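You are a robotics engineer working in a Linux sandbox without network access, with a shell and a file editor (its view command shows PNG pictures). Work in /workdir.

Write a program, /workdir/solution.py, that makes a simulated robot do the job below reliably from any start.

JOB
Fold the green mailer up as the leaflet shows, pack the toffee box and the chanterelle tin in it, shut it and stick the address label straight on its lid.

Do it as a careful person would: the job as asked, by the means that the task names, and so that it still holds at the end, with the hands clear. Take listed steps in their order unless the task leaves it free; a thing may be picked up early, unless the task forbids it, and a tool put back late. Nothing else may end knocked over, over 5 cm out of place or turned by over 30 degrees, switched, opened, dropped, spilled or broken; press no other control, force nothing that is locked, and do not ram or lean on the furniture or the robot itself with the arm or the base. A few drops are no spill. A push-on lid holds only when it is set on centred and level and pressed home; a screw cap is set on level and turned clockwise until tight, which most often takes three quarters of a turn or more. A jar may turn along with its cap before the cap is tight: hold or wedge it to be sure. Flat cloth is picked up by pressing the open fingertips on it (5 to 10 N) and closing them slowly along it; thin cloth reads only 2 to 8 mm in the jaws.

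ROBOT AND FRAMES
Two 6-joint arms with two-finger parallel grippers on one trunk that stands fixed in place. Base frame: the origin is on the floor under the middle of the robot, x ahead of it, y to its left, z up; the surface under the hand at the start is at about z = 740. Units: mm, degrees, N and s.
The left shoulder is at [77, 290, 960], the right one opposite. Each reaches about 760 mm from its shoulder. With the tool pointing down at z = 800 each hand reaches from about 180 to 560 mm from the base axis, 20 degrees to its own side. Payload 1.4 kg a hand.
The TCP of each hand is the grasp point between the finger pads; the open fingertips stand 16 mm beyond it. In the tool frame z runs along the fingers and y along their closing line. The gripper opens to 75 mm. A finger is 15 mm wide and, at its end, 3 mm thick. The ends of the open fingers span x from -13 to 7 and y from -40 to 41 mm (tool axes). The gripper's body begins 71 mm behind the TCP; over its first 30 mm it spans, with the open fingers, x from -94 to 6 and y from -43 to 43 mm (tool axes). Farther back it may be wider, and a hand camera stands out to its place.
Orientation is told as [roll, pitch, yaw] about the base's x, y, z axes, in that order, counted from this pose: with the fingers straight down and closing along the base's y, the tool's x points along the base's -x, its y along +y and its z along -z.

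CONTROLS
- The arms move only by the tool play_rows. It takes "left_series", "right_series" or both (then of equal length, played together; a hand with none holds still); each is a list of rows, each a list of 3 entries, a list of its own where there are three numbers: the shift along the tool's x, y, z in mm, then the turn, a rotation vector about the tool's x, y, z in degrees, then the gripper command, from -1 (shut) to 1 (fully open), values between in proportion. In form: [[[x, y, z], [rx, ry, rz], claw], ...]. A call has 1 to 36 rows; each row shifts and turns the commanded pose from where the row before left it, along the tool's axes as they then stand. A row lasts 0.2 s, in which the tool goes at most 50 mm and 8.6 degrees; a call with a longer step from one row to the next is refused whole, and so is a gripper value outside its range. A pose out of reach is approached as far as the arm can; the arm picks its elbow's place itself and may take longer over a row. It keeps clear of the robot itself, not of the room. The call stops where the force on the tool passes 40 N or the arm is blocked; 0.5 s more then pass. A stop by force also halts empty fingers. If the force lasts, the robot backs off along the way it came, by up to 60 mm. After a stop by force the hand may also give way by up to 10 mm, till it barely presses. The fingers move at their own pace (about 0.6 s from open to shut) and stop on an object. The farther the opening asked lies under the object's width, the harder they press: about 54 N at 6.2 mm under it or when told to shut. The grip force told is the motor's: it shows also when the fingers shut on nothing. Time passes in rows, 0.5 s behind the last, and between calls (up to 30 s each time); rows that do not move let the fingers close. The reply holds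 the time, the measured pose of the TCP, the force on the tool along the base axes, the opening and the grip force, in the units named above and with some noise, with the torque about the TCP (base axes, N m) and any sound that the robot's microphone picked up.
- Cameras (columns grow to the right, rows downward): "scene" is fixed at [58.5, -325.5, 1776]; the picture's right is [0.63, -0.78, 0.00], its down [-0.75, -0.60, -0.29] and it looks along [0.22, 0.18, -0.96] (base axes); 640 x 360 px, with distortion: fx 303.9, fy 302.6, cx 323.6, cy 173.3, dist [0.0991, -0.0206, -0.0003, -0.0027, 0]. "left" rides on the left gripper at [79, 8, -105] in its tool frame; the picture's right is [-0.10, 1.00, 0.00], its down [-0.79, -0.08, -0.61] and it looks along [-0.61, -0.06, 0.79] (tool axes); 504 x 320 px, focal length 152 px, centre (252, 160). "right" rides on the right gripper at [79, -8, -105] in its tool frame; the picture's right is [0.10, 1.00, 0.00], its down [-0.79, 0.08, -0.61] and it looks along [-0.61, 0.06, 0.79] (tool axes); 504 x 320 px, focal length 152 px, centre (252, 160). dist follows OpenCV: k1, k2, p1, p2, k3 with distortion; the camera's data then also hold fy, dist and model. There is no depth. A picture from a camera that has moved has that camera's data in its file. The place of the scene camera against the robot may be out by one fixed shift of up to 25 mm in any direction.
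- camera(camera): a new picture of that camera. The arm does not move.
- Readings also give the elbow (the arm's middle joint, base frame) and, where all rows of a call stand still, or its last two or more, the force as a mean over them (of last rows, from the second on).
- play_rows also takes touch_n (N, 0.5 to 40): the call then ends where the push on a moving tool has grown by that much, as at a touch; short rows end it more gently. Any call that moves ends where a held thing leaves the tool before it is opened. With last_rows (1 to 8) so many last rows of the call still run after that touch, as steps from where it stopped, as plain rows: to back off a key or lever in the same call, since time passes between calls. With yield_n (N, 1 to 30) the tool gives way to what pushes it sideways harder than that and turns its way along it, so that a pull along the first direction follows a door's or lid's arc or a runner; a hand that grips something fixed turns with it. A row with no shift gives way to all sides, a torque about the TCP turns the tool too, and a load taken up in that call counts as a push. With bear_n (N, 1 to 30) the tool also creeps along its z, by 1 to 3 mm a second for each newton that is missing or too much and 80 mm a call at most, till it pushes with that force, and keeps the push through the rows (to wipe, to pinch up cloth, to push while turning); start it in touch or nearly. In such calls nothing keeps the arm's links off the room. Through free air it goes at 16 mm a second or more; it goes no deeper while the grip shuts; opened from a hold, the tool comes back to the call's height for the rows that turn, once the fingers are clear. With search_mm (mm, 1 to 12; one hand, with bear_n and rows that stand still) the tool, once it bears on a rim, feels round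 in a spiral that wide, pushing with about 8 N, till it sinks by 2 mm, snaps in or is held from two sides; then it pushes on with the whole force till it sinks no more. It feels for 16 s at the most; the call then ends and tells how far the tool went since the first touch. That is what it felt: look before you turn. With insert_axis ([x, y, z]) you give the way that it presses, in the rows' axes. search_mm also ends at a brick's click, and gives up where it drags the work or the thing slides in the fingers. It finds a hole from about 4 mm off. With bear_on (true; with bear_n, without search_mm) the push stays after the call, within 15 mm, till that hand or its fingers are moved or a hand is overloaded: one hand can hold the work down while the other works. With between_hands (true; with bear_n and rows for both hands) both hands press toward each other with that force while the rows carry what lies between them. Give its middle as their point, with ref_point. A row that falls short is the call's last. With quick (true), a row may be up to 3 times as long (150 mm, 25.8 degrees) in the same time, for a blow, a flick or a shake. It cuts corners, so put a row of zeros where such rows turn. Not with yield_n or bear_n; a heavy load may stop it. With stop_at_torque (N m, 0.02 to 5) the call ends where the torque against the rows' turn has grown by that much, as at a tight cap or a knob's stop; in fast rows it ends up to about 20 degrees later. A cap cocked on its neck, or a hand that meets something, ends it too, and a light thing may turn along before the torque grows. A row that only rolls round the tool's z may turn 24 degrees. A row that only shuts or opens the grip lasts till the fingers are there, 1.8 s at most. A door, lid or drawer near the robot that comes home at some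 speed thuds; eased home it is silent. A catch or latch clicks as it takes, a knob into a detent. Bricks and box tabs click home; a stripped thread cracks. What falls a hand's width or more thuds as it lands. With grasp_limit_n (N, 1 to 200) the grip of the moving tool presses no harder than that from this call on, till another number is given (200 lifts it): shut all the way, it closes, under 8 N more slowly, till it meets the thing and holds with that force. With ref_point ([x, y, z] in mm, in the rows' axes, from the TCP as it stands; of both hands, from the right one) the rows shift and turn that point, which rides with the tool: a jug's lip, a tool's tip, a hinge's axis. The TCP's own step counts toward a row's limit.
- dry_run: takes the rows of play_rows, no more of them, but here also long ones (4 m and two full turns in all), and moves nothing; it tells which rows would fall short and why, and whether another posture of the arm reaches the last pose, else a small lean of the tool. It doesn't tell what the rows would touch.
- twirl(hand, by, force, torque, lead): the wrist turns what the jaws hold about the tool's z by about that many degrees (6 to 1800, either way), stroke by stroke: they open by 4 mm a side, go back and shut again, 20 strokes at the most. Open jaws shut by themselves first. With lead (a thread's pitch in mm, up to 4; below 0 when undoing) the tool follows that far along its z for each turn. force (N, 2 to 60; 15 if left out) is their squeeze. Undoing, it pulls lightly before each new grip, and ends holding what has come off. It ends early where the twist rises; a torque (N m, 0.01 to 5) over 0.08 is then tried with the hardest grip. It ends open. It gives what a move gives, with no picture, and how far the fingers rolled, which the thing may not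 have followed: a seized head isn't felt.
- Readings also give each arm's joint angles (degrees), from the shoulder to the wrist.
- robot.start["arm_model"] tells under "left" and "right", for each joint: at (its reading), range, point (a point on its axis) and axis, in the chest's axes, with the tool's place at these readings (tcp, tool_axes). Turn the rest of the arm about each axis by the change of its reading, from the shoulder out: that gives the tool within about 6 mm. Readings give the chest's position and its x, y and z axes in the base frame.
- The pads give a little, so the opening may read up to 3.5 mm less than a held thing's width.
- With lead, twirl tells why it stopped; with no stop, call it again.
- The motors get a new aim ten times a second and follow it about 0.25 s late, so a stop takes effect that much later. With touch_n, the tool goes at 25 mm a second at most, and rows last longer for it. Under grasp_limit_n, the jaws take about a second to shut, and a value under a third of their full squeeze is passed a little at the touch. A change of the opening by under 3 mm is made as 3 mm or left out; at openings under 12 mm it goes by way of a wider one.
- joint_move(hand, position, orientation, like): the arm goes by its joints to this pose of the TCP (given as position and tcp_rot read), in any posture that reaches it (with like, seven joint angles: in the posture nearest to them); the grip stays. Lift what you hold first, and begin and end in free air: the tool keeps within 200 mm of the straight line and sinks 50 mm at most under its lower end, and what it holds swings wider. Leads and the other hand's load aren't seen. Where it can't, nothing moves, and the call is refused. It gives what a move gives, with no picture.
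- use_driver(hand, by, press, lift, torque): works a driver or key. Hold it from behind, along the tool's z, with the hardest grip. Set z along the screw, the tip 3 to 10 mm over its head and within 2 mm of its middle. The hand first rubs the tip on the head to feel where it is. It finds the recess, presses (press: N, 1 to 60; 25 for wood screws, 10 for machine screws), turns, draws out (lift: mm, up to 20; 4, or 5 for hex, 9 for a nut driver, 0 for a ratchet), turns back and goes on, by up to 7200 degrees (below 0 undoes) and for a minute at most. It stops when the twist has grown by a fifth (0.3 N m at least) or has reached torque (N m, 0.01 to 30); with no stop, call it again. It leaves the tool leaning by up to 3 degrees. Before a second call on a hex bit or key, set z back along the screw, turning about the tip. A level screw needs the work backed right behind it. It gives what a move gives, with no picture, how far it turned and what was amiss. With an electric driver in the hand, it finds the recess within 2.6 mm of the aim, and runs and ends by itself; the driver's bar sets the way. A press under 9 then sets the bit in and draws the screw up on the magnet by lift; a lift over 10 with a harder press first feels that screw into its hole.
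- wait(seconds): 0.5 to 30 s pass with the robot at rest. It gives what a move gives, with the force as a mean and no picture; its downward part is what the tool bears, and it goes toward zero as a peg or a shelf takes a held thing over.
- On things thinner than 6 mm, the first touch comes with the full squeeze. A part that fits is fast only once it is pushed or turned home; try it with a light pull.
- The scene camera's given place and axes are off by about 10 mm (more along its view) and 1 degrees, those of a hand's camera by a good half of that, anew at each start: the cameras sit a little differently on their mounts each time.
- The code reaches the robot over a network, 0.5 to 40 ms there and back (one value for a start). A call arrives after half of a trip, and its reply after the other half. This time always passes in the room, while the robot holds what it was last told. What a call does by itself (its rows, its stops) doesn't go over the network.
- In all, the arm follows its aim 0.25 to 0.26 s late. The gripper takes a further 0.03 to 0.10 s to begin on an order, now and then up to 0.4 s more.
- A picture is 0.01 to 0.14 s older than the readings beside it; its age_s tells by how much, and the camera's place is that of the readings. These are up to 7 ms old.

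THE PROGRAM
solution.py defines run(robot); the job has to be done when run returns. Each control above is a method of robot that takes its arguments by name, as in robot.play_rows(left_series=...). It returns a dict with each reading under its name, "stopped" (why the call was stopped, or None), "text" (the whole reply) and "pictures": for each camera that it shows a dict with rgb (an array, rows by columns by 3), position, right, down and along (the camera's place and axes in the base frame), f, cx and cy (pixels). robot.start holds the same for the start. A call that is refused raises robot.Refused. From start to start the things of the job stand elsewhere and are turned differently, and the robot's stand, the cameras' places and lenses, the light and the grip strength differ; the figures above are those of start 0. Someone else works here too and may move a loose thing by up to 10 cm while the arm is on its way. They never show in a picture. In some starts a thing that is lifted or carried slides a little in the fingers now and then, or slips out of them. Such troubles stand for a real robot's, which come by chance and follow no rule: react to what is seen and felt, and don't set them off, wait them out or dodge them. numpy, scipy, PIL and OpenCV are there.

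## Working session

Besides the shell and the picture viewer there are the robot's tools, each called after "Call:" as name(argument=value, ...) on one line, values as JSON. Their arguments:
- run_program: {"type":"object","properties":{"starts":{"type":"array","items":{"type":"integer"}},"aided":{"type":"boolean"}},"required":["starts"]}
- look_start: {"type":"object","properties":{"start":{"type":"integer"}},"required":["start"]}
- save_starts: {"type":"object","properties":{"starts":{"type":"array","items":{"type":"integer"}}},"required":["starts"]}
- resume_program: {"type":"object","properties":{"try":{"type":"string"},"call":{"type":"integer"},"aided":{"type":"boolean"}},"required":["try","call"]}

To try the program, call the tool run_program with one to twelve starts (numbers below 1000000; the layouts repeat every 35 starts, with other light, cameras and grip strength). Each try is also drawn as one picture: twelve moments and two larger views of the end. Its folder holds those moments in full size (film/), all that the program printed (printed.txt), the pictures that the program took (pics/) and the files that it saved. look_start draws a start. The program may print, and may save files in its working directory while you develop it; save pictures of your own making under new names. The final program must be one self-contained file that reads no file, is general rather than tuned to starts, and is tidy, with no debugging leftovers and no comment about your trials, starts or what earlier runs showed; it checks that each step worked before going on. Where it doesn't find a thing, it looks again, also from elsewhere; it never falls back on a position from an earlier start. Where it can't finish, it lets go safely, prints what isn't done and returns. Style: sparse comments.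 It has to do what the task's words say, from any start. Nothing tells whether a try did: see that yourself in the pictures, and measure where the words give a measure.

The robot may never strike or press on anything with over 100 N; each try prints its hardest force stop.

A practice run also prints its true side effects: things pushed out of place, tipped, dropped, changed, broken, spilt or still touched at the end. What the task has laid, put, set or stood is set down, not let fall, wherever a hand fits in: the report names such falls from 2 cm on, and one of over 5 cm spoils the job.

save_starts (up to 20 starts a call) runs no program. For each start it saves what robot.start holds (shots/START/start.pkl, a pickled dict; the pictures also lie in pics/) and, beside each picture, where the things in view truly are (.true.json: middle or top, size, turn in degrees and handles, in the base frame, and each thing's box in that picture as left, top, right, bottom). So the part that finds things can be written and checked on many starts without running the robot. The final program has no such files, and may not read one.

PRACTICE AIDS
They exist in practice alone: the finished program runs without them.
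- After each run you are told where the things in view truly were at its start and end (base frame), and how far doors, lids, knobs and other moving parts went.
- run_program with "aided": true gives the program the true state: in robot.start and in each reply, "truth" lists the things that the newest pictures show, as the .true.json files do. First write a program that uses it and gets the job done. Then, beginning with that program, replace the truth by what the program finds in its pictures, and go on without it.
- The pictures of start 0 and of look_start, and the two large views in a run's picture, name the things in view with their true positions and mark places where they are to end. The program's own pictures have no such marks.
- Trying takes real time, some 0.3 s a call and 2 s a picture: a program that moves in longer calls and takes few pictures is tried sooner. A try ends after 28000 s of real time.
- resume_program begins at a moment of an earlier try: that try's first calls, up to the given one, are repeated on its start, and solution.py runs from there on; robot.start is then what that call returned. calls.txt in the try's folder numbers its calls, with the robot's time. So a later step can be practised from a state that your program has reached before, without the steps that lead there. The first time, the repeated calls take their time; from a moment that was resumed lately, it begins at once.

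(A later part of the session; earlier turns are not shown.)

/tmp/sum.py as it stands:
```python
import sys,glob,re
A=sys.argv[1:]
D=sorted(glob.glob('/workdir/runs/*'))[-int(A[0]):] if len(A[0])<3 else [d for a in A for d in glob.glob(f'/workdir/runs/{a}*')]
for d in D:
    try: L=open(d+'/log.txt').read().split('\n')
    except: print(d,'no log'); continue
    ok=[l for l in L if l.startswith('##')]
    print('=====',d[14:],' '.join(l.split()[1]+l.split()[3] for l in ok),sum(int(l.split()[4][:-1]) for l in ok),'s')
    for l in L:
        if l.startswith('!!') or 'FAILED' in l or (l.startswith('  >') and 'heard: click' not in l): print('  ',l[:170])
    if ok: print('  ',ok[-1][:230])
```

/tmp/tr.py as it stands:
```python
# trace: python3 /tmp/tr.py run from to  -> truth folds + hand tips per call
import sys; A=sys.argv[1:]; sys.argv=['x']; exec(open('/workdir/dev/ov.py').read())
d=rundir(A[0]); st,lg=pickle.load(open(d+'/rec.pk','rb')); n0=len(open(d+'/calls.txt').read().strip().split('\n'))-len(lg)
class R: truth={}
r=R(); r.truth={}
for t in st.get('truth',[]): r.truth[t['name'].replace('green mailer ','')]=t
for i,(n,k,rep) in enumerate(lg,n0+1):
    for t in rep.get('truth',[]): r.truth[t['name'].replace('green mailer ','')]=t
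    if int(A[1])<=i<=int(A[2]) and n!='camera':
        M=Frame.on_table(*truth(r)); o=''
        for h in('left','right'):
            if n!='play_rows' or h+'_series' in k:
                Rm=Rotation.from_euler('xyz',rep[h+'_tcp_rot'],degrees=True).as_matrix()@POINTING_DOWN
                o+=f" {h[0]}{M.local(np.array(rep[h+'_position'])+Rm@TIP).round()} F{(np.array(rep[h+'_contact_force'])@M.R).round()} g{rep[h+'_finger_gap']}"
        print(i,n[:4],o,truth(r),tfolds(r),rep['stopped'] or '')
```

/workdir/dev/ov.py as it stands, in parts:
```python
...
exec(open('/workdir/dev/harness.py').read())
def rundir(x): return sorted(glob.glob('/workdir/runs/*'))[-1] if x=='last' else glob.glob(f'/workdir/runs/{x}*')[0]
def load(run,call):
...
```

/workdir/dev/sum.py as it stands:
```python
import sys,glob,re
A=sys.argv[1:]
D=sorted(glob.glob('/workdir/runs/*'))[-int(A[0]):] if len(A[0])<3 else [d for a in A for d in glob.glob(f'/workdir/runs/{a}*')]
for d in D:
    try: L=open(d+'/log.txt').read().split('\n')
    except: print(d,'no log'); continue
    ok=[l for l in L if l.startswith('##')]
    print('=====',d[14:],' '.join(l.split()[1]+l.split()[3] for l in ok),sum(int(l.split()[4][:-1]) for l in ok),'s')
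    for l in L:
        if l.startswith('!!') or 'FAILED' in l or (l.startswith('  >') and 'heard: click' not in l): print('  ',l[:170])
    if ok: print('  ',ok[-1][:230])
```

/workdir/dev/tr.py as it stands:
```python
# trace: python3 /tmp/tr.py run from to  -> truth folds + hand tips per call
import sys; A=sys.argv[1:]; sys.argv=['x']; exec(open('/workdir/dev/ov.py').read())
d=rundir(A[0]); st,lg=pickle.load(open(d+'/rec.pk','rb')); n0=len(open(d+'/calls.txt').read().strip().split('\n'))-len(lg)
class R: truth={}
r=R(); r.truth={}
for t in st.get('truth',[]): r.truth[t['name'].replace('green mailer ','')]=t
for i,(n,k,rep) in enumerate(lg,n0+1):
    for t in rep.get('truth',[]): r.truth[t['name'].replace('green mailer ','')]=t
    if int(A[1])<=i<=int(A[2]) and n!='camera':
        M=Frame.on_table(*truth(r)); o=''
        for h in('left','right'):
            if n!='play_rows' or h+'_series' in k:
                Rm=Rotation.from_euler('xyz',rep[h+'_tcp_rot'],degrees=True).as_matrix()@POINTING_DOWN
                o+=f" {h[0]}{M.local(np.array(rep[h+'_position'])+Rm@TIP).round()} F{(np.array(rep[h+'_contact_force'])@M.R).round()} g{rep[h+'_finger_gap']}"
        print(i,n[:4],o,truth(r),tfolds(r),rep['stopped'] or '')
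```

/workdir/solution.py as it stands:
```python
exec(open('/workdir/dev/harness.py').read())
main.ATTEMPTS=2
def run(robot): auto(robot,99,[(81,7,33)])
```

Call:
resume_program(try="081_start33", call=167, aided=true)

```text
start 33: the program ran to its end; ended at 635 s after 113 calls; force stops 0; side effects: none; picture: runs/083_start33/film.png
truly, at the start (base frame, mm): green mailer middle [416.0, -94.0, 741.0], turned -79.0 degrees; toffee box middle [608.0, 235.0, 749.0], turned 98.0 degrees; green mailer inside top [420.0, -93.0, 743.0], turned -79.0 degrees; chanterelle tin middle [373.0, 217.0, 749.0], turned 54.0 degrees; address label middle [550.0, -446.0, 815.0], turned -69.0 degrees; green mailer left front ear middle [309.0, 2.0, 741.0], turned to -0.0 degrees (shut 90.0, open 0.0); green mailer left inner wall middle [379.0, 94.0, 741.0], turned to 0.0 degrees (shut 90.0, open 0.0); green mailer left wall top middle [385.0, 61.0, 741.0], turned to 0.0 degrees (shut 90.0, open 0.0); green mailer left outer wall middle [392.0, 28.0, 741.0], turned to -0.0 degrees (shut 90.0, open 0.0); green mailer front wall middle [331.0, -111.0, 741.0], turned to 0.0 degrees (shut 90.0, open 0.0); green mailer right front ear middle [354.0, -223.0, 741.0], turned to -0.0 degrees (shut 90.0, open 0.0); green mailer left back ear middle [477.0, 36.0, 741.0], turned to 0.0 degrees (shut 90.0, open 0.0); green mailer right outer wall middle [440.0, -215.0, 741.0], turned to -0.0 degrees (shut 90.0, open 0.0); green mailer right wall top middle [447.0, -249.0, 741.0], turned to 0.0 degrees (shut 90.0, open 0.0); green mailer back wall middle [501.0, -77.0, 741.0], turned to -0.0 degrees (shut 90.0, open 0.0); green mailer right inner wall middle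 [453.0, -281.0, 741.0], turned to 0.0 degrees (shut 90.0, open 0.0)
truly, at the end (base frame, mm): green mailer middle [400.0, -107.0, 741.0], turned -107.0 degrees; chanterelle tin middle [401.0, -111.0, 770.0], turned -106.0 degrees; address label middle [550.0, -446.0, 815.0], turned -69.0 degrees; green mailer tuck flap middle [344.0, -90.0, 856.0], turned to 57.2 degrees (shut 90.0, open 0.0); green mailer left lid wing middle [420.0, -33.0, 817.0], turned to 102.9 degrees (shut 90.0, open 0.0); green mailer left wall top middle [426.0, -21.0, 803.0], turned to 83.5 degrees (shut 90.0, open 0.0); green mailer front wall middle [346.0, -91.0, 772.0], turned to 90.8 degrees (shut 90.0, open 0.0); green mailer left inner wall middle [425.0, -24.0, 773.0], turned to 95.8 degrees (shut 90.0, open 0.0); green mailer left outer wall middle [427.0, -18.0, 772.0], turned to 89.6 degrees (shut 90.0, open 0.0); green mailer right lid wing middle [375.0, -181.0, 817.0], turned to 99.3 degrees (shut 90.0, open 0.0); green mailer lid middle [410.0, -110.0, 834.0], turned to 53.8 degrees (shut 90.0, open 0.0); green mailer right wall top middle [374.0, -194.0, 802.0], turned to 91.4 degrees (shut 90.0, open 0.0); green mailer right outer wall middle [373.0, -197.0, 772.0], turned to 89.6 degrees (shut 90.0, open 0.0); green mailer right inner wall middle [375.0, -190.0, 772.0], turned to 87.9 degrees (shut 90.0, open 0.0); green mailer back wall middle [454.0, -123.0, 772.0], turned to 90.9 degrees (shut 90.0, open 0.0); label feeder middle [575.0, -437.0, 777.0], turned -69.0 degrees
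truly, parts that move: green mailer left front ear turns from 90 (shut) to 0 (open) degrees: -0 at the start, -22.5 to 134 on the way, 89.5 at the end; green mailer left inner wall turns from 90 (shut) to 0 (open) degrees: 0 at the start, 0 to 102.2 on the way, 95.8 at the end; green mailer left wall top turns from 90 (shut) to 0 (open) degrees: 0 at the start, 0 to 88.2 on the way, 83.5 at the end; green mailer left outer wall turns from 90 (shut) to 0 (open) degrees: -0 at the start, -0 to 90.4 on the way, 89.6 at the end; green mailer front wall turns from 90 (shut) to 0 (open) degrees: 0 at the start, 0 to 144.5 on the way, 90.8 at the end; green mailer right front ear turns from 90 (shut) to 0 (open) degrees: -0 at the start, -22.5 to 137.1 on the way, 89.5 at the end; green mailer left back ear turns from 90 (shut) to 0 (open) degrees: 0 at the start, -73.1 to 135.9 on the way, 89.5 at the end; green mailer right outer wall turns from 90 (shut) to 0 (open) degrees: -0 at the start, -0.1 to 90.4 on the way, 89.6 at the end
11 FAIL 280
```

Call:
run_program(starts=[2,26,29,4], aided=true)

```text
start 2: the program ran to its end; ended at 354 s after 206 calls; force stops 0; side effects: none; picture: runs/084_start2/film.png
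truly, at the start (base frame, mm): green mailer middle [548.0, -29.0, 741.0], turned 120.0 degrees; toffee box middle [450.0, 341.0, 749.0], turned -72.0 degrees; green mailer inside top [544.0, -31.0, 743.0], turned 120.0 degrees; chanterelle tin middle [338.0, 261.0, 749.0], turned -165.0 degrees; address label middle [485.0, -396.0, 815.0], turned -53.0 degrees; green mailer tuck flap middle [328.0, -158.0, 741.0], turned to -0.0 degrees (shut 90.0, open 0.0); green mailer lid middle [399.0, -116.0, 741.0], turned to -0.0 degrees (shut 90.0, open 0.0); green mailer right lid wing middle [345.0, -26.0, 741.0], turned to 0.0 degrees (shut 90.0, open 0.0); green mailer right inner wall middle [451.0, 136.0, 741.0], turned to 0.0 degrees (shut 90.0, open 0.0); green mailer right wall top middle [468.0, 107.0, 741.0], turned to 0.0 degrees (shut 90.0, open 0.0); green mailer back wall middle [472.0, -73.0, 741.0], turned to -0.0 degrees (shut 90.0, open 0.0); green mailer left lid wing middle [451.0, -207.0, 741.0], turned to 0.0 degrees (shut 90.0, open 0.0); green mailer right back ear middle [416.0, 27.0, 741.0], turned to 0.0 degrees (shut 90.0, open 0.0); green mailer right outer wall middle [485.0, 78.0, 741.0], turned to -0.0 degrees (shut 90.0, open 0.0); green mailer left back ear middle [532.0, -172.0, 741.0], turned to 0.0 degrees (shut 90.0, open 0.0); green mailer right front ear middle [564.0, 113.0, 741.0], turned to -0.0 degrees (shut 90.0, open 0.0)
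truly, at the end (base frame, mm): green mailer middle [396.0, -107.0, 742.0], turned 7.0 degrees; chanterelle tin middle [326.0, 324.0, 749.0], turned -166.0 degrees; address label middle [485.0, -396.0, 815.0], turned -53.0 degrees; green mailer tuck flap middle [383.0, -3.0, 932.0], turned to 8.7 degrees (shut 90.0, open 0.0); green mailer lid middle [386.0, -27.0, 854.0], turned to -13.8 degrees (shut 90.0, open 0.0); green mailer left lid wing middle [283.0, -39.0, 855.0], turned to 0.2 degrees (shut 90.0, open 0.0); green mailer right lid wing middle [490.0, -13.0, 855.0], turned to 0.2 degrees (shut 90.0, open 0.0); green mailer back wall middle [389.0, -48.0, 772.0], turned to 84.4 degrees (shut 90.0, open 0.0); green mailer left back ear middle [275.0, -57.0, 770.0], turned to -11.0 degrees (shut 90.0, open 0.0); label feeder middle [505.0, -380.0, 777.0], turned -53.0 degrees; flower wreath middle [460.0, -573.0, 818.0], turned -90.0 degrees; green mailer left front ear middle [290.0, -183.0, 770.0], turned to -5.6 degrees (shut 90.0, open 0.0); green mailer right back ear middle [502.0, -29.0, 770.0], turned to -11.0 degrees (shut 90.0, open 0.0); green mailer front wall middle [404.0, -166.0, 772.0], turned to 83.6 degrees (shut 90.0, open 0.0); green mailer left outer wall middle [273.0, -122.0, 741.0], turned to -0.0 degrees (shut 90.0, open 0.0); green mailer left wall top middle [240.0, -126.0, 742.0], turned to 0.4 degrees (shut 90.0, open 0.0)
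truly, parts that move: green mailer tuck flap turns from 90 (shut) to 0 (open) degrees: -0 at the start, -0 to 25.1 on the way, 8.7 at the end; green mailer lid turns from 90 (shut) to 0 (open) degrees: -0 at the start, -36.2 to 1.1 on the way, -13.8 at the end; green mailer right lid wing turns from 90 (shut) to 0 (open) degrees: 0 at the start, -0.1 to 0.2 on the way, 0.2 at the end; green mailer right inner wall turns from 90 (shut) to 0 (open) degrees: 0 at the start, 0 to 0.9 on the way, 0.1 at the end; green mailer right wall top turns from 90 (shut) to 0 (open) degrees: 0 at the start, -0.8 to 0 on the way, -0 at the end; green mailer back wall turns from 90 (shut) to 0 (open) degrees: -0 at the start, -0 to 146.9 on the way, 84.4 at the end; green mailer left lid wing turns from 90 (shut) to 0 (open) degrees: 0 at the start, 0 to 0.2 on the way, 0.2 at the end; green mailer right back ear turns from 90 (shut) to 0 (open) degrees: 0 at the start, -25.2 to 0.4 on the way, -11 at the end
3 FAIL 206

start 26: the program ran to its end; ended at 335 s after 216 calls; force stops 0; side effects: none; picture: runs/084_start26/film.png
truly, at the start (base frame, mm): green mailer middle [401.0, 37.0, 741.0], turned -155.0 degrees; toffee box middle [376.0, 330.0, 749.0], turned -50.0 degrees; green mailer inside top [402.0, 34.0, 743.0], turned -155.0 degrees; chanterelle tin middle [258.0, 207.0, 749.0], turned 10.0 degrees; address label middle [405.0, -388.0, 815.0], turned -52.0 degrees; green mailer right wall top middle [258.0, -30.0, 741.0], turned to 0.0 degrees (shut 90.0, open 0.0); green mailer right inner wall middle [228.0, -44.0, 741.0], turned to 0.0 degrees (shut 90.0, open 0.0); green mailer right outer wall middle [288.0, -15.0, 741.0], turned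 to -0.0 degrees (shut 90.0, open 0.0); green mailer right back ear middle [333.0, -89.0, 741.0], turned to 0.0 degrees (shut 90.0, open 0.0); green mailer front wall middle [364.0, 116.0, 741.0], turned to 0.0 degrees (shut 90.0, open 0.0); green mailer right front ear middle [260.0, 66.0, 741.0], turned to -0.0 degrees (shut 90.0, open 0.0); green mailer right lid wing middle [380.0, -164.0, 741.0], turned to 0.0 degrees (shut 90.0, open 0.0); green mailer left front ear middle [469.0, 164.0, 741.0], turned to -0.0 degrees (shut 90.0, open 0.0); green mailer back wall middle [438.0, -42.0, 741.0], turned to -0.0 degrees (shut 90.0, open 0.0); green mailer lid middle [474.0, -119.0, 741.0], turned to -0.0 degrees (shut 90.0, open 0.0); green mailer left outer wall middle [513.0, 90.0, 741.0], turned to -0.0 degrees (shut 90.0, open 0.0)
truly, at the end (base frame, mm): green mailer middle [395.0, -45.0, 742.0], turned -4.0 degrees; toffee box middle [372.0, 372.0, 749.0], turned -50.0 degrees; green mailer inside top [395.0, -41.0, 743.0], turned -4.0 degrees; address label middle [405.0, -388.0, 815.0], turned -52.0 degrees; green mailer tuck flap middle [414.0, 208.0, 742.0], turned to 0.0 degrees (shut 90.0, open 0.0); green mailer front wall middle [388.0, -131.0, 742.0], turned to 0.2 degrees (shut 90.0, open 0.0); green mailer right outer wall middle [518.0, -54.0, 742.0], turned to 0.0 degrees (shut 90.0, open 0.0); green mailer right front ear middle [503.0, -139.0, 742.0], turned to 0.2 degrees (shut 90.0, open 0.0); green mailer lid middle [408.0, 127.0, 742.0], turned to 0.0 degrees (shut 90.0, open 0.0); green mailer back wall middle [401.0, 42.0, 742.0], turned to -0.0 degrees (shut 90.0, open 0.0); green mailer left lid wing middle [304.0, 136.0, 742.0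], turned to 0.3 degrees (shut 90.0, open 0.0); green mailer right wall top middle [552.0, -57.0, 742.0], turned to 0.6 degrees (shut 90.0, open 0.0); green mailer right back ear middle [516.0, 32.0, 742.0], turned to 0.4 degrees (shut 90.0, open 0.0); green mailer right inner wall middle [585.0, -59.0, 742.0], turned to 0.1 degrees (shut 90.0, open 0.0); green mailer left outer wall middle [271.0, -36.0, 742.0], turned to 0.0 degrees (shut 90.0, open 0.0); green mailer left front ear middle [274.0, -122.0, 742.0], turned to 0.2 degrees (shut 90.0, open 0.0)
truly, parts that move: green mailer right wall top turns from 90 (shut) to 0 (open) degrees: 0 at the start, -0.2 to 0.7 on the way, 0.6 at the end; green mailer right inner wall turns from 90 (shut) to 0 (open) degrees: 0 at the start, 0 to 0.3 on the way, 0.1 at the end; green mailer right outer wall turns from 90 (shut) to 0 (open) degrees: -0 at the start, -0.2 to 0.1 on the way, 0 at the end; green mailer right back ear turns from 90 (shut) to 0 (open) degrees: 0 at the start, 0 to 0.4 on the way, 0.4 at the end; green mailer front wall turns from 90 (shut) to 0 (open) degrees: 0 at the start, 0 to 0.2 on the way, 0.2 at the end; green mailer right front ear turns from 90 (shut) to 0 (open) degrees: -0 at the start, -0 to 0.3 on the way, 0.2 at the end; green mailer right lid wing turns from 90 (shut) to 0 (open) degrees: 0 at the start, 0 to 0.7 on the way, 0.6 at the end; green mailer left front ear turns from 90 (shut) to 0 (open) degrees: -0 at the start, -0.1 to 0.2 on the way, 0.2 at the end
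2 FAIL 216

start 29: the program ran to its end; ended at 93 s after 54 calls; force stops 2, the hardest at 41 N; side effects: parcel flap is still touched; parcel right inner is still touched; picture: runs/084_start29/film.png
truly, at the start (base frame, mm): green mailer middle [415.0, 198.0, 741.0], turned -130.0 degrees; toffee box middle [543.0, 460.0, 749.0], turned -8.0 degrees; green mailer inside top [418.0, 195.0, 743.0], turned -130.0 degrees; chanterelle tin middle [374.0, 446.0, 749.0], turned -122.0 degrees; address label middle [376.0, -217.0, 815.0], turned -92.0 degrees; green mailer right inner wall middle [292.0, 52.0, 741.0], turned to 0.0 degrees (shut 90.0, open 0.0); green mailer right wall top middle [313.0, 77.0, 741.0], turned to 0.0 degrees (shut 90.0, open 0.0); green mailer right outer wall middle [335.0, 103.0, 741.0], turned to -0.0 degrees (shut 90.0, open 0.0); green mailer front wall middle [348.0, 254.0, 741.0], turned to 0.0 degrees (shut 90.0, open 0.0); green mailer right back ear middle [406.0, 55.0, 741.0], turned to 0.0 degrees (shut 90.0, open 0.0); green mailer right front ear middle [275.0, 165.0, 741.0], turned to -0.0 degrees (shut 90.0, open 0.0); green mailer left front ear middle [423.0, 341.0, 741.0], turned to -0.0 degrees (shut 90.0, open 0.0); green mailer right lid wing middle [480.0, 6.0, 741.0], turned to 0.0 degrees (shut 90.0, open 0.0); green mailer left outer wall middle [495.0, 293.0, 741.0], turned to -0.0 degrees (shut 90.0, open 0.0); label feeder middle [402.0, -218.0, 777.0], turned -92.0 degrees; green mailer left wall top middle [517.0, 319.0, 741.0], turned to 0.0 degrees (shut 90.0, open 0.0)
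truly, at the end (base frame, mm): green mailer middle [307.0, 47.0, 742.0], turned -31.0 degrees; toffee box middle [543.0, 460.0, 749.0], turned -8.0 degrees; green mailer inside top [310.0, 51.0, 743.0], turned -31.0 degrees; chanterelle tin middle [376.0, 478.0, 749.0], turned -122.0 degrees; green mailer tuck flap middle [440.0, 264.0, 741.0], turned to 0.0 degrees (shut 90.0, open 0.0); green mailer right inner wall middle [471.0, -52.0, 741.0], turned to 0.2 degrees (shut 90.0, open 0.0); green mailer right wall top middle [442.0, -35.0, 742.0], turned to -0.2 degrees (shut 90.0, open 0.0); green mailer lid middle [397.0, 195.0, 741.0], turned to -0.0 degrees (shut 90.0, open 0.0); green mailer left lid wing middle [308.0, 250.0, 742.0], turned to 0.3 degrees (shut 90.0, open 0.0); green mailer right outer wall middle [413.0, -17.0, 742.0], turned to -0.0 degrees (shut 90.0, open 0.0); green mailer right back ear middle [450.0, 61.0, 742.0], turned to 0.3 degrees (shut 90.0, open 0.0); green mailer back wall middle [353.0, 122.0, 742.0], turned to 0.0 degrees (shut 90.0, open 0.0); green mailer right lid wing middle [487.0, 141.0, 742.0], turned to 0.3 degrees (shut 90.0, open 0.0); green mailer right front ear middle [361.0, -85.0, 742.0], turned to 0.0 degrees (shut 90.0, open 0.0); green mailer left back ear middle [254.0, 180.0, 742.0], turned to 0.1 degrees (shut 90.0, open 0.0); label feeder middle [402.0, -218.0, 777.0], turned -92.0 degrees
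truly, parts that move: green mailer right inner wall turns from 90 (shut) to 0 (open) degrees: 0 at the start, 0 to 0.2 on the way, 0.2 at the end; green mailer right wall top turns from 90 (shut) to 0 (open) degrees: 0 at the start, -0.3 to 0 on the way, -0.2 at the end; green mailer right outer wall turns from 90 (shut) to 0 (open) degrees: -0 at the start, -0.1 to -0 on the way, -0 at the end; green mailer front wall turns from 90 (shut) to 0 (open) degrees: 0 at the start, 0 to 0 on the way, 0 at the end; green mailer right back ear turns from 90 (shut) to 0 (open) degrees: 0 at the start, 0 to 0.3 on the way, 0.3 at the end; green mailer right front ear turns from 90 (shut) to 0 (open) degrees: -0 at the start, -0 to -0 on the way, 0 at the end; green mailer left front ear turns from 90 (shut) to 0 (open) degrees: -0 at the start, -0 to -0 on the way, 0 at the end; green mailer right lid wing turns from 90 (shut) to 0 (open) degrees: 0 at the start, 0 to 0.3 on the way, 0.3 at the end
2 FAIL 54

start 4: the program ran to its end; ended at 279 s after 143 calls; force stops 0; side effects: none; picture: runs/084_start4/film.png
truly, at the start (base frame, mm): green mailer middle [455.0, 11.0, 741.0], turned -105.0 degrees; toffee box middle [608.0, 248.0, 749.0], turned -173.0 degrees; green mailer inside top [459.0, 10.0, 743.0], turned -105.0 degrees; chanterelle tin middle [395.0, 333.0, 749.0], turned -52.0 degrees; address label middle [598.0, -357.0, 815.0], turned -74.0 degrees; green mailer right front ear middle [343.0, -78.0, 741.0], turned to -0.0 degrees (shut 90.0, open 0.0); green mailer left front ear middle [401.0, 144.0, 741.0], turned to -0.0 degrees (shut 90.0, open 0.0); green mailer right outer wall middle [423.0, -109.0, 741.0], turned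 to -0.0 degrees (shut 90.0, open 0.0); green mailer right wall top middle [415.0, -142.0, 741.0], turned to 0.0 degrees (shut 90.0, open 0.0); green mailer right inner wall middle [406.0, -174.0, 741.0], turned to 0.0 degrees (shut 90.0, open 0.0); green mailer front wall middle [371.0, 33.0, 741.0], turned to 0.0 degrees (shut 90.0, open 0.0); green mailer left outer wall middle [486.0, 131.0, 741.0], turned to -0.0 degrees (shut 90.0, open 0.0); green mailer left wall top middle [495.0, 163.0, 741.0], turned to 0.0 degrees (shut 90.0, open 0.0); green mailer left inner wall middle [504.0, 196.0, 741.0], turned to 0.0 degrees (shut 90.0, open 0.0); green mailer right back ear middle [508.0, -122.0, 741.0], turned to 0.0 degrees (shut 90.0, open 0.0); green mailer left back ear middle [567.0, 100.0, 741.0], turned to 0.0 degrees (shut 90.0, open 0.0)
truly, at the end (base frame, mm): green mailer middle [376.0, -148.0, 741.0], turned -11.0 degrees; toffee box middle [620.0, 340.0, 749.0], turned -160.0 degrees; green mailer inside top [377.0, -144.0, 743.0], turned -11.0 degrees; chanterelle tin middle [395.0, 333.0, 749.0], turned -52.0 degrees; address label middle [598.0, -357.0, 815.0], turned -74.0 degrees; green mailer tuck flap middle [413.0, 37.0, 888.0], turned to 11.6 degrees (shut 90.0, open 0.0); green mailer left lid wing middle [300.0, 6.0, 826.0], turned to 0.2 degrees (shut 90.0, open 0.0); green mailer lid middle [403.0, -14.0, 826.0], turned to -0.7 degrees (shut 90.0, open 0.0); green mailer left back ear middle [278.0, -51.0, 763.0], turned to 0.3 degrees (shut 90.0, open 0.0); green mailer back wall middle [391.0, -72.0, 764.0], turned to 46.8 degrees (shut 90.0, open 0.0); green mailer right lid wing middle [505.0, -34.0, 826.0], turned to 0.2 degrees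 (shut 90.0, open 0.0); green mailer left outer wall middle [255.0, -124.0, 741.0], turned to -0.3 degrees (shut 90.0, open 0.0); green mailer front wall middle [365.0, -206.0, 772.0], turned to 84.6 degrees (shut 90.0, open 0.0); green mailer left wall top middle [221.0, -117.0, 741.0], turned to -0.0 degrees (shut 90.0, open 0.0); green mailer left front ear middle [252.0, -188.0, 770.0], turned to -9.3 degrees (shut 90.0, open 0.0); green mailer left inner wall middle [189.0, -111.0, 741.0], turned to -0.0 degrees (shut 90.0, open 0.0)
truly, parts that move: green mailer right front ear turns from 90 (shut) to 0 (open) degrees: -0 at the start, -22.8 to 0.2 on the way, -9.3 at the end; green mailer left front ear turns from 90 (shut) to 0 (open) degrees: -0 at the start, -22.8 to 0.2 on the way, -9.3 at the end; green mailer right outer wall turns from 90 (shut) to 0 (open) degrees: -0 at the start, -0.1 to -0 on the way, 0 at the end; green mailer right wall top turns from 90 (shut) to 0 (open) degrees: 0 at the start, -0.1 to 1.1 on the way, 0.5 at the end; green mailer right inner wall turns from 90 (shut) to 0 (open) degrees: 0 at the start, 0 to 0.2 on the way, 0.2 at the end; green mailer front wall turns from 90 (shut) to 0 (open) degrees: 0 at the start, 0 to 144.6 on the way, 84.6 at the end; green mailer left outer wall turns from 90 (shut) to 0 (open) degrees: -0 at the start, -0.3 to -0 on the way, -0.3 at the end; green mailer left wall top turns from 90 (shut) to 0 (open) degrees: 0 at the start, 0 to 0 on the way, -0 at the end
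3 FAIL 143
```

```bash
cd /workdir; python3 /tmp/sum.py 5; ls -ld --time-style=full-iso runs/08[34]*/solution.py runs/08[34]*/log.txt | cut -c30-
```

```text
===== 083_start33 8@185 9@201 10@230 11@280 547 s
   !! [247] Setback: the lid did not stay shut.
   !! [280] Setback: the lid did not stay shut.
   ## 11 FAIL @280 190s [ 400. -107.  -17.] fr91 ba91 li54 tu57 lfe90 lbe90 lw103 lo90 lr84 li96 rfe90 rbe90 rw99 ro90 rr91 ri88  
===== 084_start2 0@27 1@33 2@169 3@206 827 s
   !! [105] Setback: the blank does not get to its place.
   !! [197] Setback: the back wall did not stay upright.
   !! [206] Setback: the left hand did not get to its place.
   ## 3 FAIL @206 181s [ 396. -107.   97.] fr84 ba84 li-14 tu9 lfe-6 lbe-11 rfe-6 rbe-11  
===== 084_start26 0@27 1@63 2@216 728 s
   !! [136] Setback: the blank does not get to its place.
   !! [216] Setback: the blank does not get to its place.
   ## 2 FAIL @216 531s [395. -45.  86.]   
===== 084_start29 0@27 1@33 2@54 223 s
     > 39 ['stopped in row 33 (left hand): the force on the tool passed its limit at 41 N (the readings are from after the stop); the commanded pose is now the measured one'
    [39] l FAILED off [58.7 38.3 -2.7] F [  0.   0. -12.] felt [ 1. -1. 16.] gap 0.4
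    [39] r FAILED off [-60.7 -23.1  -3.5] F [  0.   0. -12.] felt [-5. -2.  2.] gap 0.0
   !! [39] Setback: the blank could not be moved.
     > 54 ['stopped in row 3 (right hand): the force on the tool passed its limit at 40 N (the readings are from after the stop); the commanded pose is now the measured one'
    [54] l FAILED off [ 27.  -12.  -72.4] F [0. 0. 0.] felt [1. 0. 5.] gap 0.0
    [54] r FAILED off [-41.9 -51.2 -72. ] F [0. 0. 0.] felt [-2. -3.  5.] gap 0.4
   !! [54] Setback: the blank could not be moved.
   ## 2 FAIL @54 104s [307.  47.  59.]   
===== 084_start4 0@27 1@41 2@106 3@143 638 s
   !! [134] Setback: the back wall did not stay upright.
   !! [143] Setback: the left hand did not get to its place.
   ## 3 FAIL @143 184s [ 376. -148.   79.] fr85 ba47 tu12 lfe-9 rfe-9  
8 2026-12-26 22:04:53.614383785 +0000 runs/083_start33/log.txt
4 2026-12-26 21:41:12.056661635 +0000 runs/083_start33/solution.py
7 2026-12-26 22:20:09.869243763 +0000 runs/084_start2/log.txt
4 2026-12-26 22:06:22.097894954 +0000 runs/084_start2/solution.py
3 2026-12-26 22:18:32.799818695 +0000 runs/084_start26/log.txt
4 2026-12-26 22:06:23.788661059 +0000 runs/084_start26/solution.py
4 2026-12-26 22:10:07.628399885 +0000 runs/084_start29/log.txt
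4 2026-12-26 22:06:23.621212696 +0000 runs/084_start29/solution.py
0 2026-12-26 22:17:02.849252162 +0000 runs/084_start4/log.txt
4 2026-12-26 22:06:23.413521881 +0000 runs/084_start4/solution.py
```

```bash
cd /workdir; sed -n '/== 2/,$p' runs/084_start2/log.txt | cut -c1-150 | head -42; python3 /tmp/tr.py 084_start2 180 197 | cut -c1-200; python3 /tmp/tr.py 084_start4 117 134 | cut -c1-200
```

```text
== 2 raise the front wall
 [37] look True [ 537.  -29. -149.] d [2. 2. 1.] err [-11.   0.   1.] [(177, 0.73), (177, 0.73)] 
 [38] l  off [-3.1  1.9 -5.3] F [  0.   0. -12.] felt [ 3. -1.  4.] gap 0.0
 [38] r  off [-3.5 -1.3 -2.5] F [  0.   0. -12.] felt [ 3.  2. 12.] gap 0.0
 [39] l  off [-38.7  37.1  -9.5] F [  0.   0. -12.] felt [-6.  6. 24.] gap 0.0
 [39] r  off [28.3 -2.2 -1.7] F [  0.   0. -12.] felt [ 6. -1. 10.] gap 0.0
 [42] look True [458. -77. 160.] d [14. -2. 30.] err [-12.   2.   0.] [(25, 0.1), (200, 0.81)] 
 [46] look True [457. -80. 160.] d [-1. -3. -0.] err [-13.  -1.   0.] [(241, 0.83)] 
 [47] l  off [ 1.7  0.9 -4.7] F [  0.   0. -12.] felt [ 4. -2.  7.] gap 0.0
 [47] r  off [-1.9 -1.4 -1.8] F [  0.   0. -12.] felt [2. 1. 8.] gap 0.0
 [48] l  off [-7.8  6.5 -4.5] F [  0.   0. -12.] felt [-0. -0.  2.] gap 0.0
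 [48] r  off [36.8 -7.  -2. ] F [  0.   0. -12.] felt [ 6. -5. 15.] gap 0.0
 [51] look True [413. -70. 140.] d [-0. 16. 21.] err [-14.  -1.  -0.] [(41, 0.16), (190, 0.84)] 
 [55] look True [411. -71. 139.] d [-2. -1. -1.] err [-16.  -2.  -1.] [(187, 0.89)] 
 [56] l  off [ 1.6  1.1 -4.1] F [  0.   0. -12.] felt [-2.  2.  3.] gap 0.0
 [56] r  off [-1.1 -0.7 -1.4] F [  0.   0. -12.] felt [-2. -0.  8.] gap 0.0
 [57] l  off [ 4.2 -0.1 -7.8] F [  0.   0. -12.] felt [ 5. -2.  2.] gap 0.0
 [57] r  off [27.6 -3.3 -1.3] F [  0.   0. -12.] felt [ 4. -3. 14.] gap 0.0
 [60] look True [386. -72. 127.] d [12.  8. 37.] err [-13.  -2.  -0.] [(31, 0.14), (161, 0.88)] 
 [64] look True [385. -72. 127.] d [-0.  0.  0.] err [-14.  -2.  -0.] [(174, 0.9)] 
 [65] l  off [ 2.3  1.8 -4.4] F [  0.   0. -12.] felt [-2.  1.  2.] gap 0.0
 [65] r  off [-2.  -1.2 -0.7] F [  0.   0. -12.] felt [2. 2. 8.] gap 0.0
 [66] l  off [ 6.1 -2.4 -7.9] F [  0.   0. -12.] felt [ 7. -3.  2.] gap 0.0
 [66] r  off [32.7 -7.7 -2. ] F [  0.   0. -12.] felt [ 5. -5. 17.] gap 0.0
 [69] look True [378. -70. 121.] d [ 4. 10. 31.] err [-14.  -1.   0.] [(28, 0.11), (154, 0.86)] 
 [73] look True [379. -71. 121.] d [ 1. -1.  0.] err [-13.  -2.   0.] [(155, 0.89)] 
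 [74] l  off [-1.3  2.  -4.7] F [  0.   0. -12.] felt [ 3. -1.  6.] gap 0.0
 [74] r  off [-0.9 -1.4 -1.2] F [  0.   0. -12.] felt [ 2.  0. 11.] gap 0.0
 [75] l  off [ 0.9 -3.9 -5.8] F [  0.   0. -12.] felt [ 4. -4.  6.] gap 0.0
 [75] r  off [26.3 -7.1 -1.5] F [  0.   0. -12.] felt [ 6. -3. 15.] gap 0.0
 [78] look True [381. -73. 113.] d [ 7.  7. 23.] err [-13.  -0.   0.] [(26, 0.14), (176, 0.84)] 
 [82] look True [381. -74. 113.] d [ 1. -1.  0.] err [-13.  -1.   0.] [(162, 0.93)] 
 [83] l  off [-5.   3.2 -3.8] F [  0.   0. -12.] felt [ 4. -3.  2.] gap 0.0
 [83] r  off [-0.8 -1.4 -1.2] F [  0.   0. -12.] felt [-3. -0. 12.] gap 0.0
 [84] l  off [-0.5 -4.7 -5.4] F [  0.   0. -12.] felt [ 5. -4.  5.] gap 0.0
 [84] r  off [22.7 -8.1 -1.3] F [  0.   0. -12.] felt [ 4. -3. 15.] gap 0.0
 [87] look True [379. -72. 108.] d [ 5.  8. 18.] err [-14.   1.  -0.] [(33, 0.2), (187, 0.87)] 
 [91] look True [380. -71. 108.] d [ 1.  1. -0.] err [-13.   2.  -0.] [(176, 0.9)] 
 [92] l  off [ 2.1  0.8 -3.5] F [  0.   0. -12.] felt [ 1. -2.  6.] gap 0.0
 [92] r  off [ 0.2 -1.8 -1.1] F [  0.   0. -12.] felt [ 2.  2. 13.] gap 0.0
 [93] l  off [ 1.2 -7.1 -4.3] F [  0.   0. -12.] felt [ 3. -2.  3.] gap 0.0
 [93] r  off [21.  -7.8 -1.6] F [  0.   0. -12.] felt [ 4. -5. 16.] gap 0.0
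117 play  l[292.  35.  17.] F[-1. -3. -1.] g0.0 [392. -76.  85.] fr85 tu14 lfe-9 rfe-9 
118 play  r[171.  37.  92.] F[ 0.  1. -2.] g0.0 [392. -75.  85.] fr85 tu14 lfe-9 rfe-9 
119 play  r[-6. 34. 77.] F[ 3. -4. -1.] g0.0 [392. -75.  85.] fr85 tu14 lfe-9 rfe-9 
122 play  r[-7. 36.  3.] F[ 0. -2. 16.] g0.0 [392. -75.  85.] fr85 tu14 lfe-9 rfe-9 
123 play  l[304.  37.  41.] F[-1.  1.  2.] g0.0 [392. -75.  85.] fr85 tu14 lfe-9 rfe-9 
125 play  l[45. 41. 62.] F[ 3. -0.  2.] g0.0 [392. -75.  85.] fr85 ba96 li1 tu14 lfe-9 rfe-9 
126 play  l[45. 47. 18.] F[ 9. -2.  4.] g0.0 [391. -78.  86.] fr85 ba94 li-3 tu14 lfe-9 rfe-9 
127 play  r[35. 35. 90.] F[ 0.  2. -1.] g0.0 [ 381. -127.   79.] fr85 ba62 tu11 lfe-9 rfe-9 
128 play  r[-164.   38.  173.] F[ 1. -1.  2.] g75.0 [ 381. -129.   78.] fr85 ba62 tu11 lfe-9 rfe-9 
129 play  l[80. 54.  6.] F[ 9.  3. 17.] g0.0 [ 378. -136.   76.] fr85 ba60 tu12 lfe-9 rfe-9 
130 wait  l[80. 54.  6.] F[10.  1. 16.] g0.0 r[-158.   31.  172.] F[ 1. -0.  1.] g75.0 [ 378. -136.   76.] fr85 ba60 tu12 lfe-9 rfe-9 
131 play  l[292.  62.  61.] F[-1.  1. -3.] g0.0 [ 376. -148.   79.] fr85 ba47 tu12 lfe-9 rfe-9 
132 play  l[323.  64. 133.] F[ 1. -0. -2.] g0.0 [ 376. -148.   79.] fr85 ba47 tu12 lfe-9 rfe-9 
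```

```bash
cd /workdir; sed -i "s#else glob.glob(f'/workdir/runs/{x}\*')\[0\]#else sorted(glob.glob(f'/workdir/runs/{x}*'))[0]#" dev/ov.py; python3 /tmp/tr.py 084_start2 183 206 | cut -c1-200; tail -12 runs/084_start2/log.txt | cut -c1-200; sed -n '/== 11/,$p' runs/083_start33/log.txt | cut -c1-200 | head -24;  python3 /tmp/tr.py 083_start33 231 247 | cut -c1-130
```

```text
185 play  r[-5. 33.  3.] F[-1. -1. 20.] g0.0 [394. -80.  95.] fr84 tu10 lfe-6 rfe-6 
186 play  l[301.  36.  41.] F[ 1. -3. -1.] g0.0 [394. -80.  95.] fr84 tu10 lfe-6 rfe-6 
188 play  l[46. 34. 62.] F[4. 2. 2.] g0.0 [394. -80.  95.] fr84 ba97 li1 tu13 lfe-6 rfe-6 
189 play  l[24. 37. 38.] F[ 5. -2. 12.] g0.0 [394. -80.  95.] fr84 ba131 li-36 tu4 lfe-6 rfe-6 
190 play  r[-14.  37.  85.] F[-1.  0. -2.] g0.0 [394. -81.  95.] fr84 ba132 li-36 tu7 lfe-6 rfe-6 
191 play  r[-199.   95.  173.] F[ 0. -4.  1.] g75.0 [394. -82.  95.] fr84 ba135 li-16 tu8 lfe-6 rfe-6 
192 play  l[26. 40. 26.] F[ 9. -0. 24.] g0.0 [394. -94.  95.] fr84 ba142 li-15 tu9 lfe-6 lbe-8 rfe-6 rbe-8 
193 wait  l[25. 40. 24.] F[ 3. -2. 16.] g0.0 r[-186.   94.  172.] F[-0. -2.  0.] g75.0 [394. -94.  95.] fr84 ba147 li-15 tu9 lfe-6 lbe-25 rfe-6 rbe-25 
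194 play  l[253.  26.  61.] F[-1.  1. -2.] g0.0 [ 396. -107.   97.] fr84 ba84 li-14 tu9 lfe-6 lbe-11 rfe-6 rbe-11 
195 play  l[285.  27. 133.] F[ 1.  3. -1.] g0.0 [ 396. -107.   97.] fr84 ba84 li-14 tu9 lfe-6 lbe-11 rfe-6 rbe-11 
198 play  l[284.  28. 131.] F[-0. -2.  1.] g0.0 [ 396. -107.   97.] fr84 ba84 li-14 tu9 lfe-6 lbe-11 rfe-6 rbe-11 
199 play  l[303.  29. 205.] F[-0. -1. -1.] g0.0 [ 396. -107.   97.] fr84 ba84 li-14 tu9 lfe-6 lbe-11 rfe-6 rbe-11 
200 play  r[-169.  100.  173.] F[ 0.  2. -1.] g75.0 [ 396. -107.   97.] fr84 ba84 li-14 tu9 lfe-6 lbe-11 rfe-6 rbe-11 
201 play  r[-178.  102.  246.] F[-1. -0. -2.] g75.0 [ 396. -107.   97.] fr84 ba84 li-14 tu9 lfe-6 lbe-11 rfe-6 rbe-11 
202 play  l[211.  52. 175.] F[-1. -0. -0.] g75.0 [ 396. -107.   97.] fr84 ba84 li-14 tu9 lfe-6 lbe-11 rfe-6 rbe-11 
203 play  r[-201.  100.  172.] F[ 1.  2. -0.] g75.0 [ 396. -107.   97.] fr84 ba84 li-14 tu9 lfe-6 lbe-11 rfe-6 rbe-11 
206 play  r[-275.  112.  172.] F[ 1.  2. -1.] g75.0 [ 396. -107.   97.] fr84 ba84 li-14 tu9 lfe-6 lbe-11 rfe-6 rbe-11 
 [177] l  off [ 4.2 -6.3 -4.2] F [  0.   0. -12.] felt [-3.  1.  7.] gap 0.0
 [178] l  off [ 4.2 -2.6 -2.9] F [  1. -12.   0.] felt [-3. 13.  2.] gap 0.0
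 [184] look True [379. -77.  95.] d [1. 4. 1.] err [-15.   3.   0.] [(147, 0.72), (131, 0.71)] fr84/84 tu14/10
 [185] r  off [ 1.1 -2.4 -2.3] F [ -0.   2. -22.] felt [ 1. -0. 20.] gap 0.0
 [187] look True [378. -81.  95.] d [-1. -4. -0.] err [-16.  -1.  -0.] [(113, 0.84)] fr84/84 tu14/10
 [189] l  off [-1.5  4.4 -5.8] F [  0.  -1. -10.] felt [ 2.  5. 12.] gap 0.0
 [192] l  off [-5.   3.4 -2.3] F [  0.  -1. -17.] felt [-1.  9. 24.] gap 0.0
 [197] look True [ 384. -109.   97.] d [  5. -27.   2.] err [-12.  -2.   0.] [(237, 0.89), (255, 0.96)] fr82/84 ba86/84 li-17/-14 tu16/9 lfe-5/-6 rfe0/-6 lbe-10/-11 rbe-14/-11
!! [197] Setback: the back wall did not stay upright.
 [205] look True [ 383. -110.   97.] d [-1. -1. -0.] err [-13.  -3.  -0.] [(254, 0.96)] fr81/84 ba84/84 li-17/-14 tu16/9 lfe-5/-6 rfe-2/-6 lbe-10/-11 rbe-12/-11
!! [206] Setback: the left hand did not get to its place.
## 3 FAIL @206 181s [ 396. -107.   97.] fr84 ba84 li-14 tu9 lfe-6 lbe-11 rfe-6 rbe-11  
== 11 shut the lid
 [232] look True [391. -80.  -6.] d [-0. -0.  0.] err [-1. -2.  0.] [(323, 0.89), (321, 0.9)] fr93/90 ba89/90 li3/4 tu90/70 lfe81/90 rfe83/90 lbe78/90 rbe85/90 lo85/90 ro90/90 lw98/104 rw96/100
 [235] look True [389. -77.  -5.] d [-2.  3.  0.] err [-3.  1.  1.] [(271, 0.81)] fr94/90 ba89/90 li3/4 tu75/70 lfe83/90 rfe82/90 lbe79/90 rbe84/90 lo88/90 ro89/90 lw98/104 rw96/100
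 [238] r  off [ 2.1 -0.3  0.6] F [-2.  0. -3.] felt [ 2. -0.  6.] gap 0.0
 [239] l  off [ 3.8 -1.   5. ] F [ 3. -0. -1.] felt [-4.  3.  2.] gap 0.0
 [240] r  off [10.7 -4.3 -3.2] F [-1.  0. -5.] felt [ 5. -1.  6.] gap 0.0
 [242] r  off [ -0.1 -16.6 -21.1] F [ -0.   0. -12.] felt [-1. -0. -1.] gap 0.0
 [247] look True [303. -61. -15.] d [-86.  16.  -9.] err [-3.  0.  0.] [(20, 0.03), (18, 0.05), (312, 0.78), (384, 0.93)] fr93/90 ba90/91 li9/9 tu79/70 lfe85/90 rfe84/90 lbe81/90 rbe81/90 lo87/90 ro86
!! [247] Setback: the lid did not stay shut.
 [255] look True [304. -61. -15.] d [ 1.  0. -0.] err [-2.  0.  0.] [(276, 0.92)] fr92/90 ba91/91 li9/9 tu79/70 lfe84/90 rfe84/90 lbe82/90 rbe81/90 lo88/90 ro85/90 lw90/103 rw91/99
 [257] look True [304. -61. -15.] d [ 0. -0. -0.] err [-2.  0.  0.] [(277, 0.92), (278, 0.92)] fr92/90 ba91/91 li9/9 tu71/70 lfe84/90 rfe84/90 lbe82/90 rbe81/90 lo88/90 ro85/90 lw91/103 rw90/99
 [261] look True [302. -59. -14.] d [-2.  1.  0.] err [-4.  2.  1.] [(372, 0.85)] fr89/90 ba91/91 li9/9 tu72/70 lfe85/90 rfe84/90 lbe85/90 rbe84/90 lo88/90 ro84/90 lw92/103 rw93/99
 [262] l  off [ 1.1 -6.2 -0.1] F [-1. -5.  0.] felt [-6.  6.  1.] gap 0.0
 [262] r  off [-0.4 -0.2 -1. ] F [1. 5. 0.] felt [-5. -4.  1.] gap 0.0
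 [265] look True [387. -97. -10.] d [ 1. -2. -0.] err [-1.  1.  1.] [(377, 0.88)] fr89/90 ba90/91 li9/9 tu72/70 lfe85/90 rfe84/90 lbe84/90 rbe84/90 lo87/90 ro85/90 lw95/103 rw95/99
 [268] look True [386. -96. -10.] d [-1.  1. -0.] err [-2.  2.  1.] [(390, 0.86)] fr88/90 ba89/91 li11/9 tu72/70 lfe85/90 rfe83/90 lbe81/90 rbe83/90 lo88/90 ro84/90 lw98/103 rw98/99
 [271] r  off [ 2.2 -0.2  0.5] F [-2.  0. -3.] felt [ 2. -1.  7.] gap 0.0
 [272] l  off [ 2.8 -1.4 -0.3] F [ 3. -1. -1.] felt [-5.  4.  1.] gap 0.0
 [273] r  off [-2.7 -2.9 -4.5] F [-1.  0. -5.] felt [ 0. -0.  4.] gap 0.0
 [275] r  off [ 2.  -3.6 -2.9] F [ -0.   0. -12.] felt [-1. -1. 12.] gap 0.0
 [280] look True [ 397. -106.  -16.] d [ 11. -10.  -5.] err [-3.  1.  1.] [(317, 0.65), (370, 0.91)] fr92/91 ba90/91 li55/54 tu59/57 lfe81/90 rfe82/90 lbe85/90 rbe80/90 lo88/90 ro84/90 lw90/103 rw91/9
!! [280] Setback: the lid did not stay shut.
## 11 FAIL @280 190s [ 400. -107.  -17.] fr91 ba91 li54 tu57 lfe90 lbe90 lw103 lo90 lr84 li96 rfe90 rbe90 rw99 ro90 rr91 ri88  
233 play  l[-93.  61. 103.] F[ 2. -1. -1.] g0.0 [392. -78.  -6.] fr90 ba90 li4 tu70 lfe90 lbe90 lw104 lo90 lr84 li96 rfe90 rbe90 r
236 play  r[  97. -133.  176.] F[-6.  1.  0.] g0.0 [392. -78.  -6.] fr90 ba90 li4 tu70 lfe90 lbe90 lw104 lo90 lr84 li96 rfe90 rbe9
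237 play  l[-61.  -2.  40.] F[-2.  2.  2.] g0.0 [392. -78.  -6.] fr90 ba90 li4 tu70 lfe90 lbe90 lw104 lo90 lr84 li96 rfe90 rbe90 r
238 play  r[  8.  -3. 111.] F[ 2. -0.  6.] g0.0 [391. -78.  -7.] fr90 ba91 li50 tu69 lfe90 lbe90 lw103 lo90 lr84 li96 rfe90 rbe90 
239 play  l[  9.  13. 107.] F[-4.  2.  2.] g0.0 [342. -70. -12.] fr90 ba91 li4 tu84 lfe90 lbe90 lw103 lo90 lr84 li96 rfe90 rbe90 r
240 play  r[57. -2. 89.] F[5. 1. 6.] g0.0 [341. -69. -14.] fr90 ba91 li5 tu83 lfe90 lbe90 lw103 lo90 lr84 li96 rfe90 rbe90 rw100 r
241 play  l[-52.  80. 123.] F[ 2. -3. -2.] g0.0 [329. -66. -17.] fr90 ba91 li8 tu71 lfe90 lbe90 lw103 lo90 lr84 li96 rfe90 rbe90 r
242 play  r[ 62. -17.  53.] F[-1. -1. -1.] g0.0 [306. -61. -15.] fr90 ba91 li9 tu71 lfe90 lbe90 lw103 lo90 lr84 li96 rfe90 rbe90 r
243 wait  l[-26.  83. 123.] F[ 0. -1. -1.] g0.0 r[ 62. -17.  53.] F[-1. -0.  0.] g0.0 [306. -61. -15.] fr90 ba91 li9 tu71 lfe90 lb
244 play  r[ 56.  -3. 133.] F[ 0. -0. -1.] g0.0 [306. -61. -15.] fr90 ba91 li9 tu70 lfe90 lbe90 lw103 lo90 lr84 li96 rfe90 rbe90 r
245 play  r[  65. -214.  170.] F[-4.  0. -1.] g74.6 [306. -61. -15.] fr90 ba91 li9 tu70 lfe90 lbe90 lw103 lo90 lr84 li96 rfe90 rbe
```

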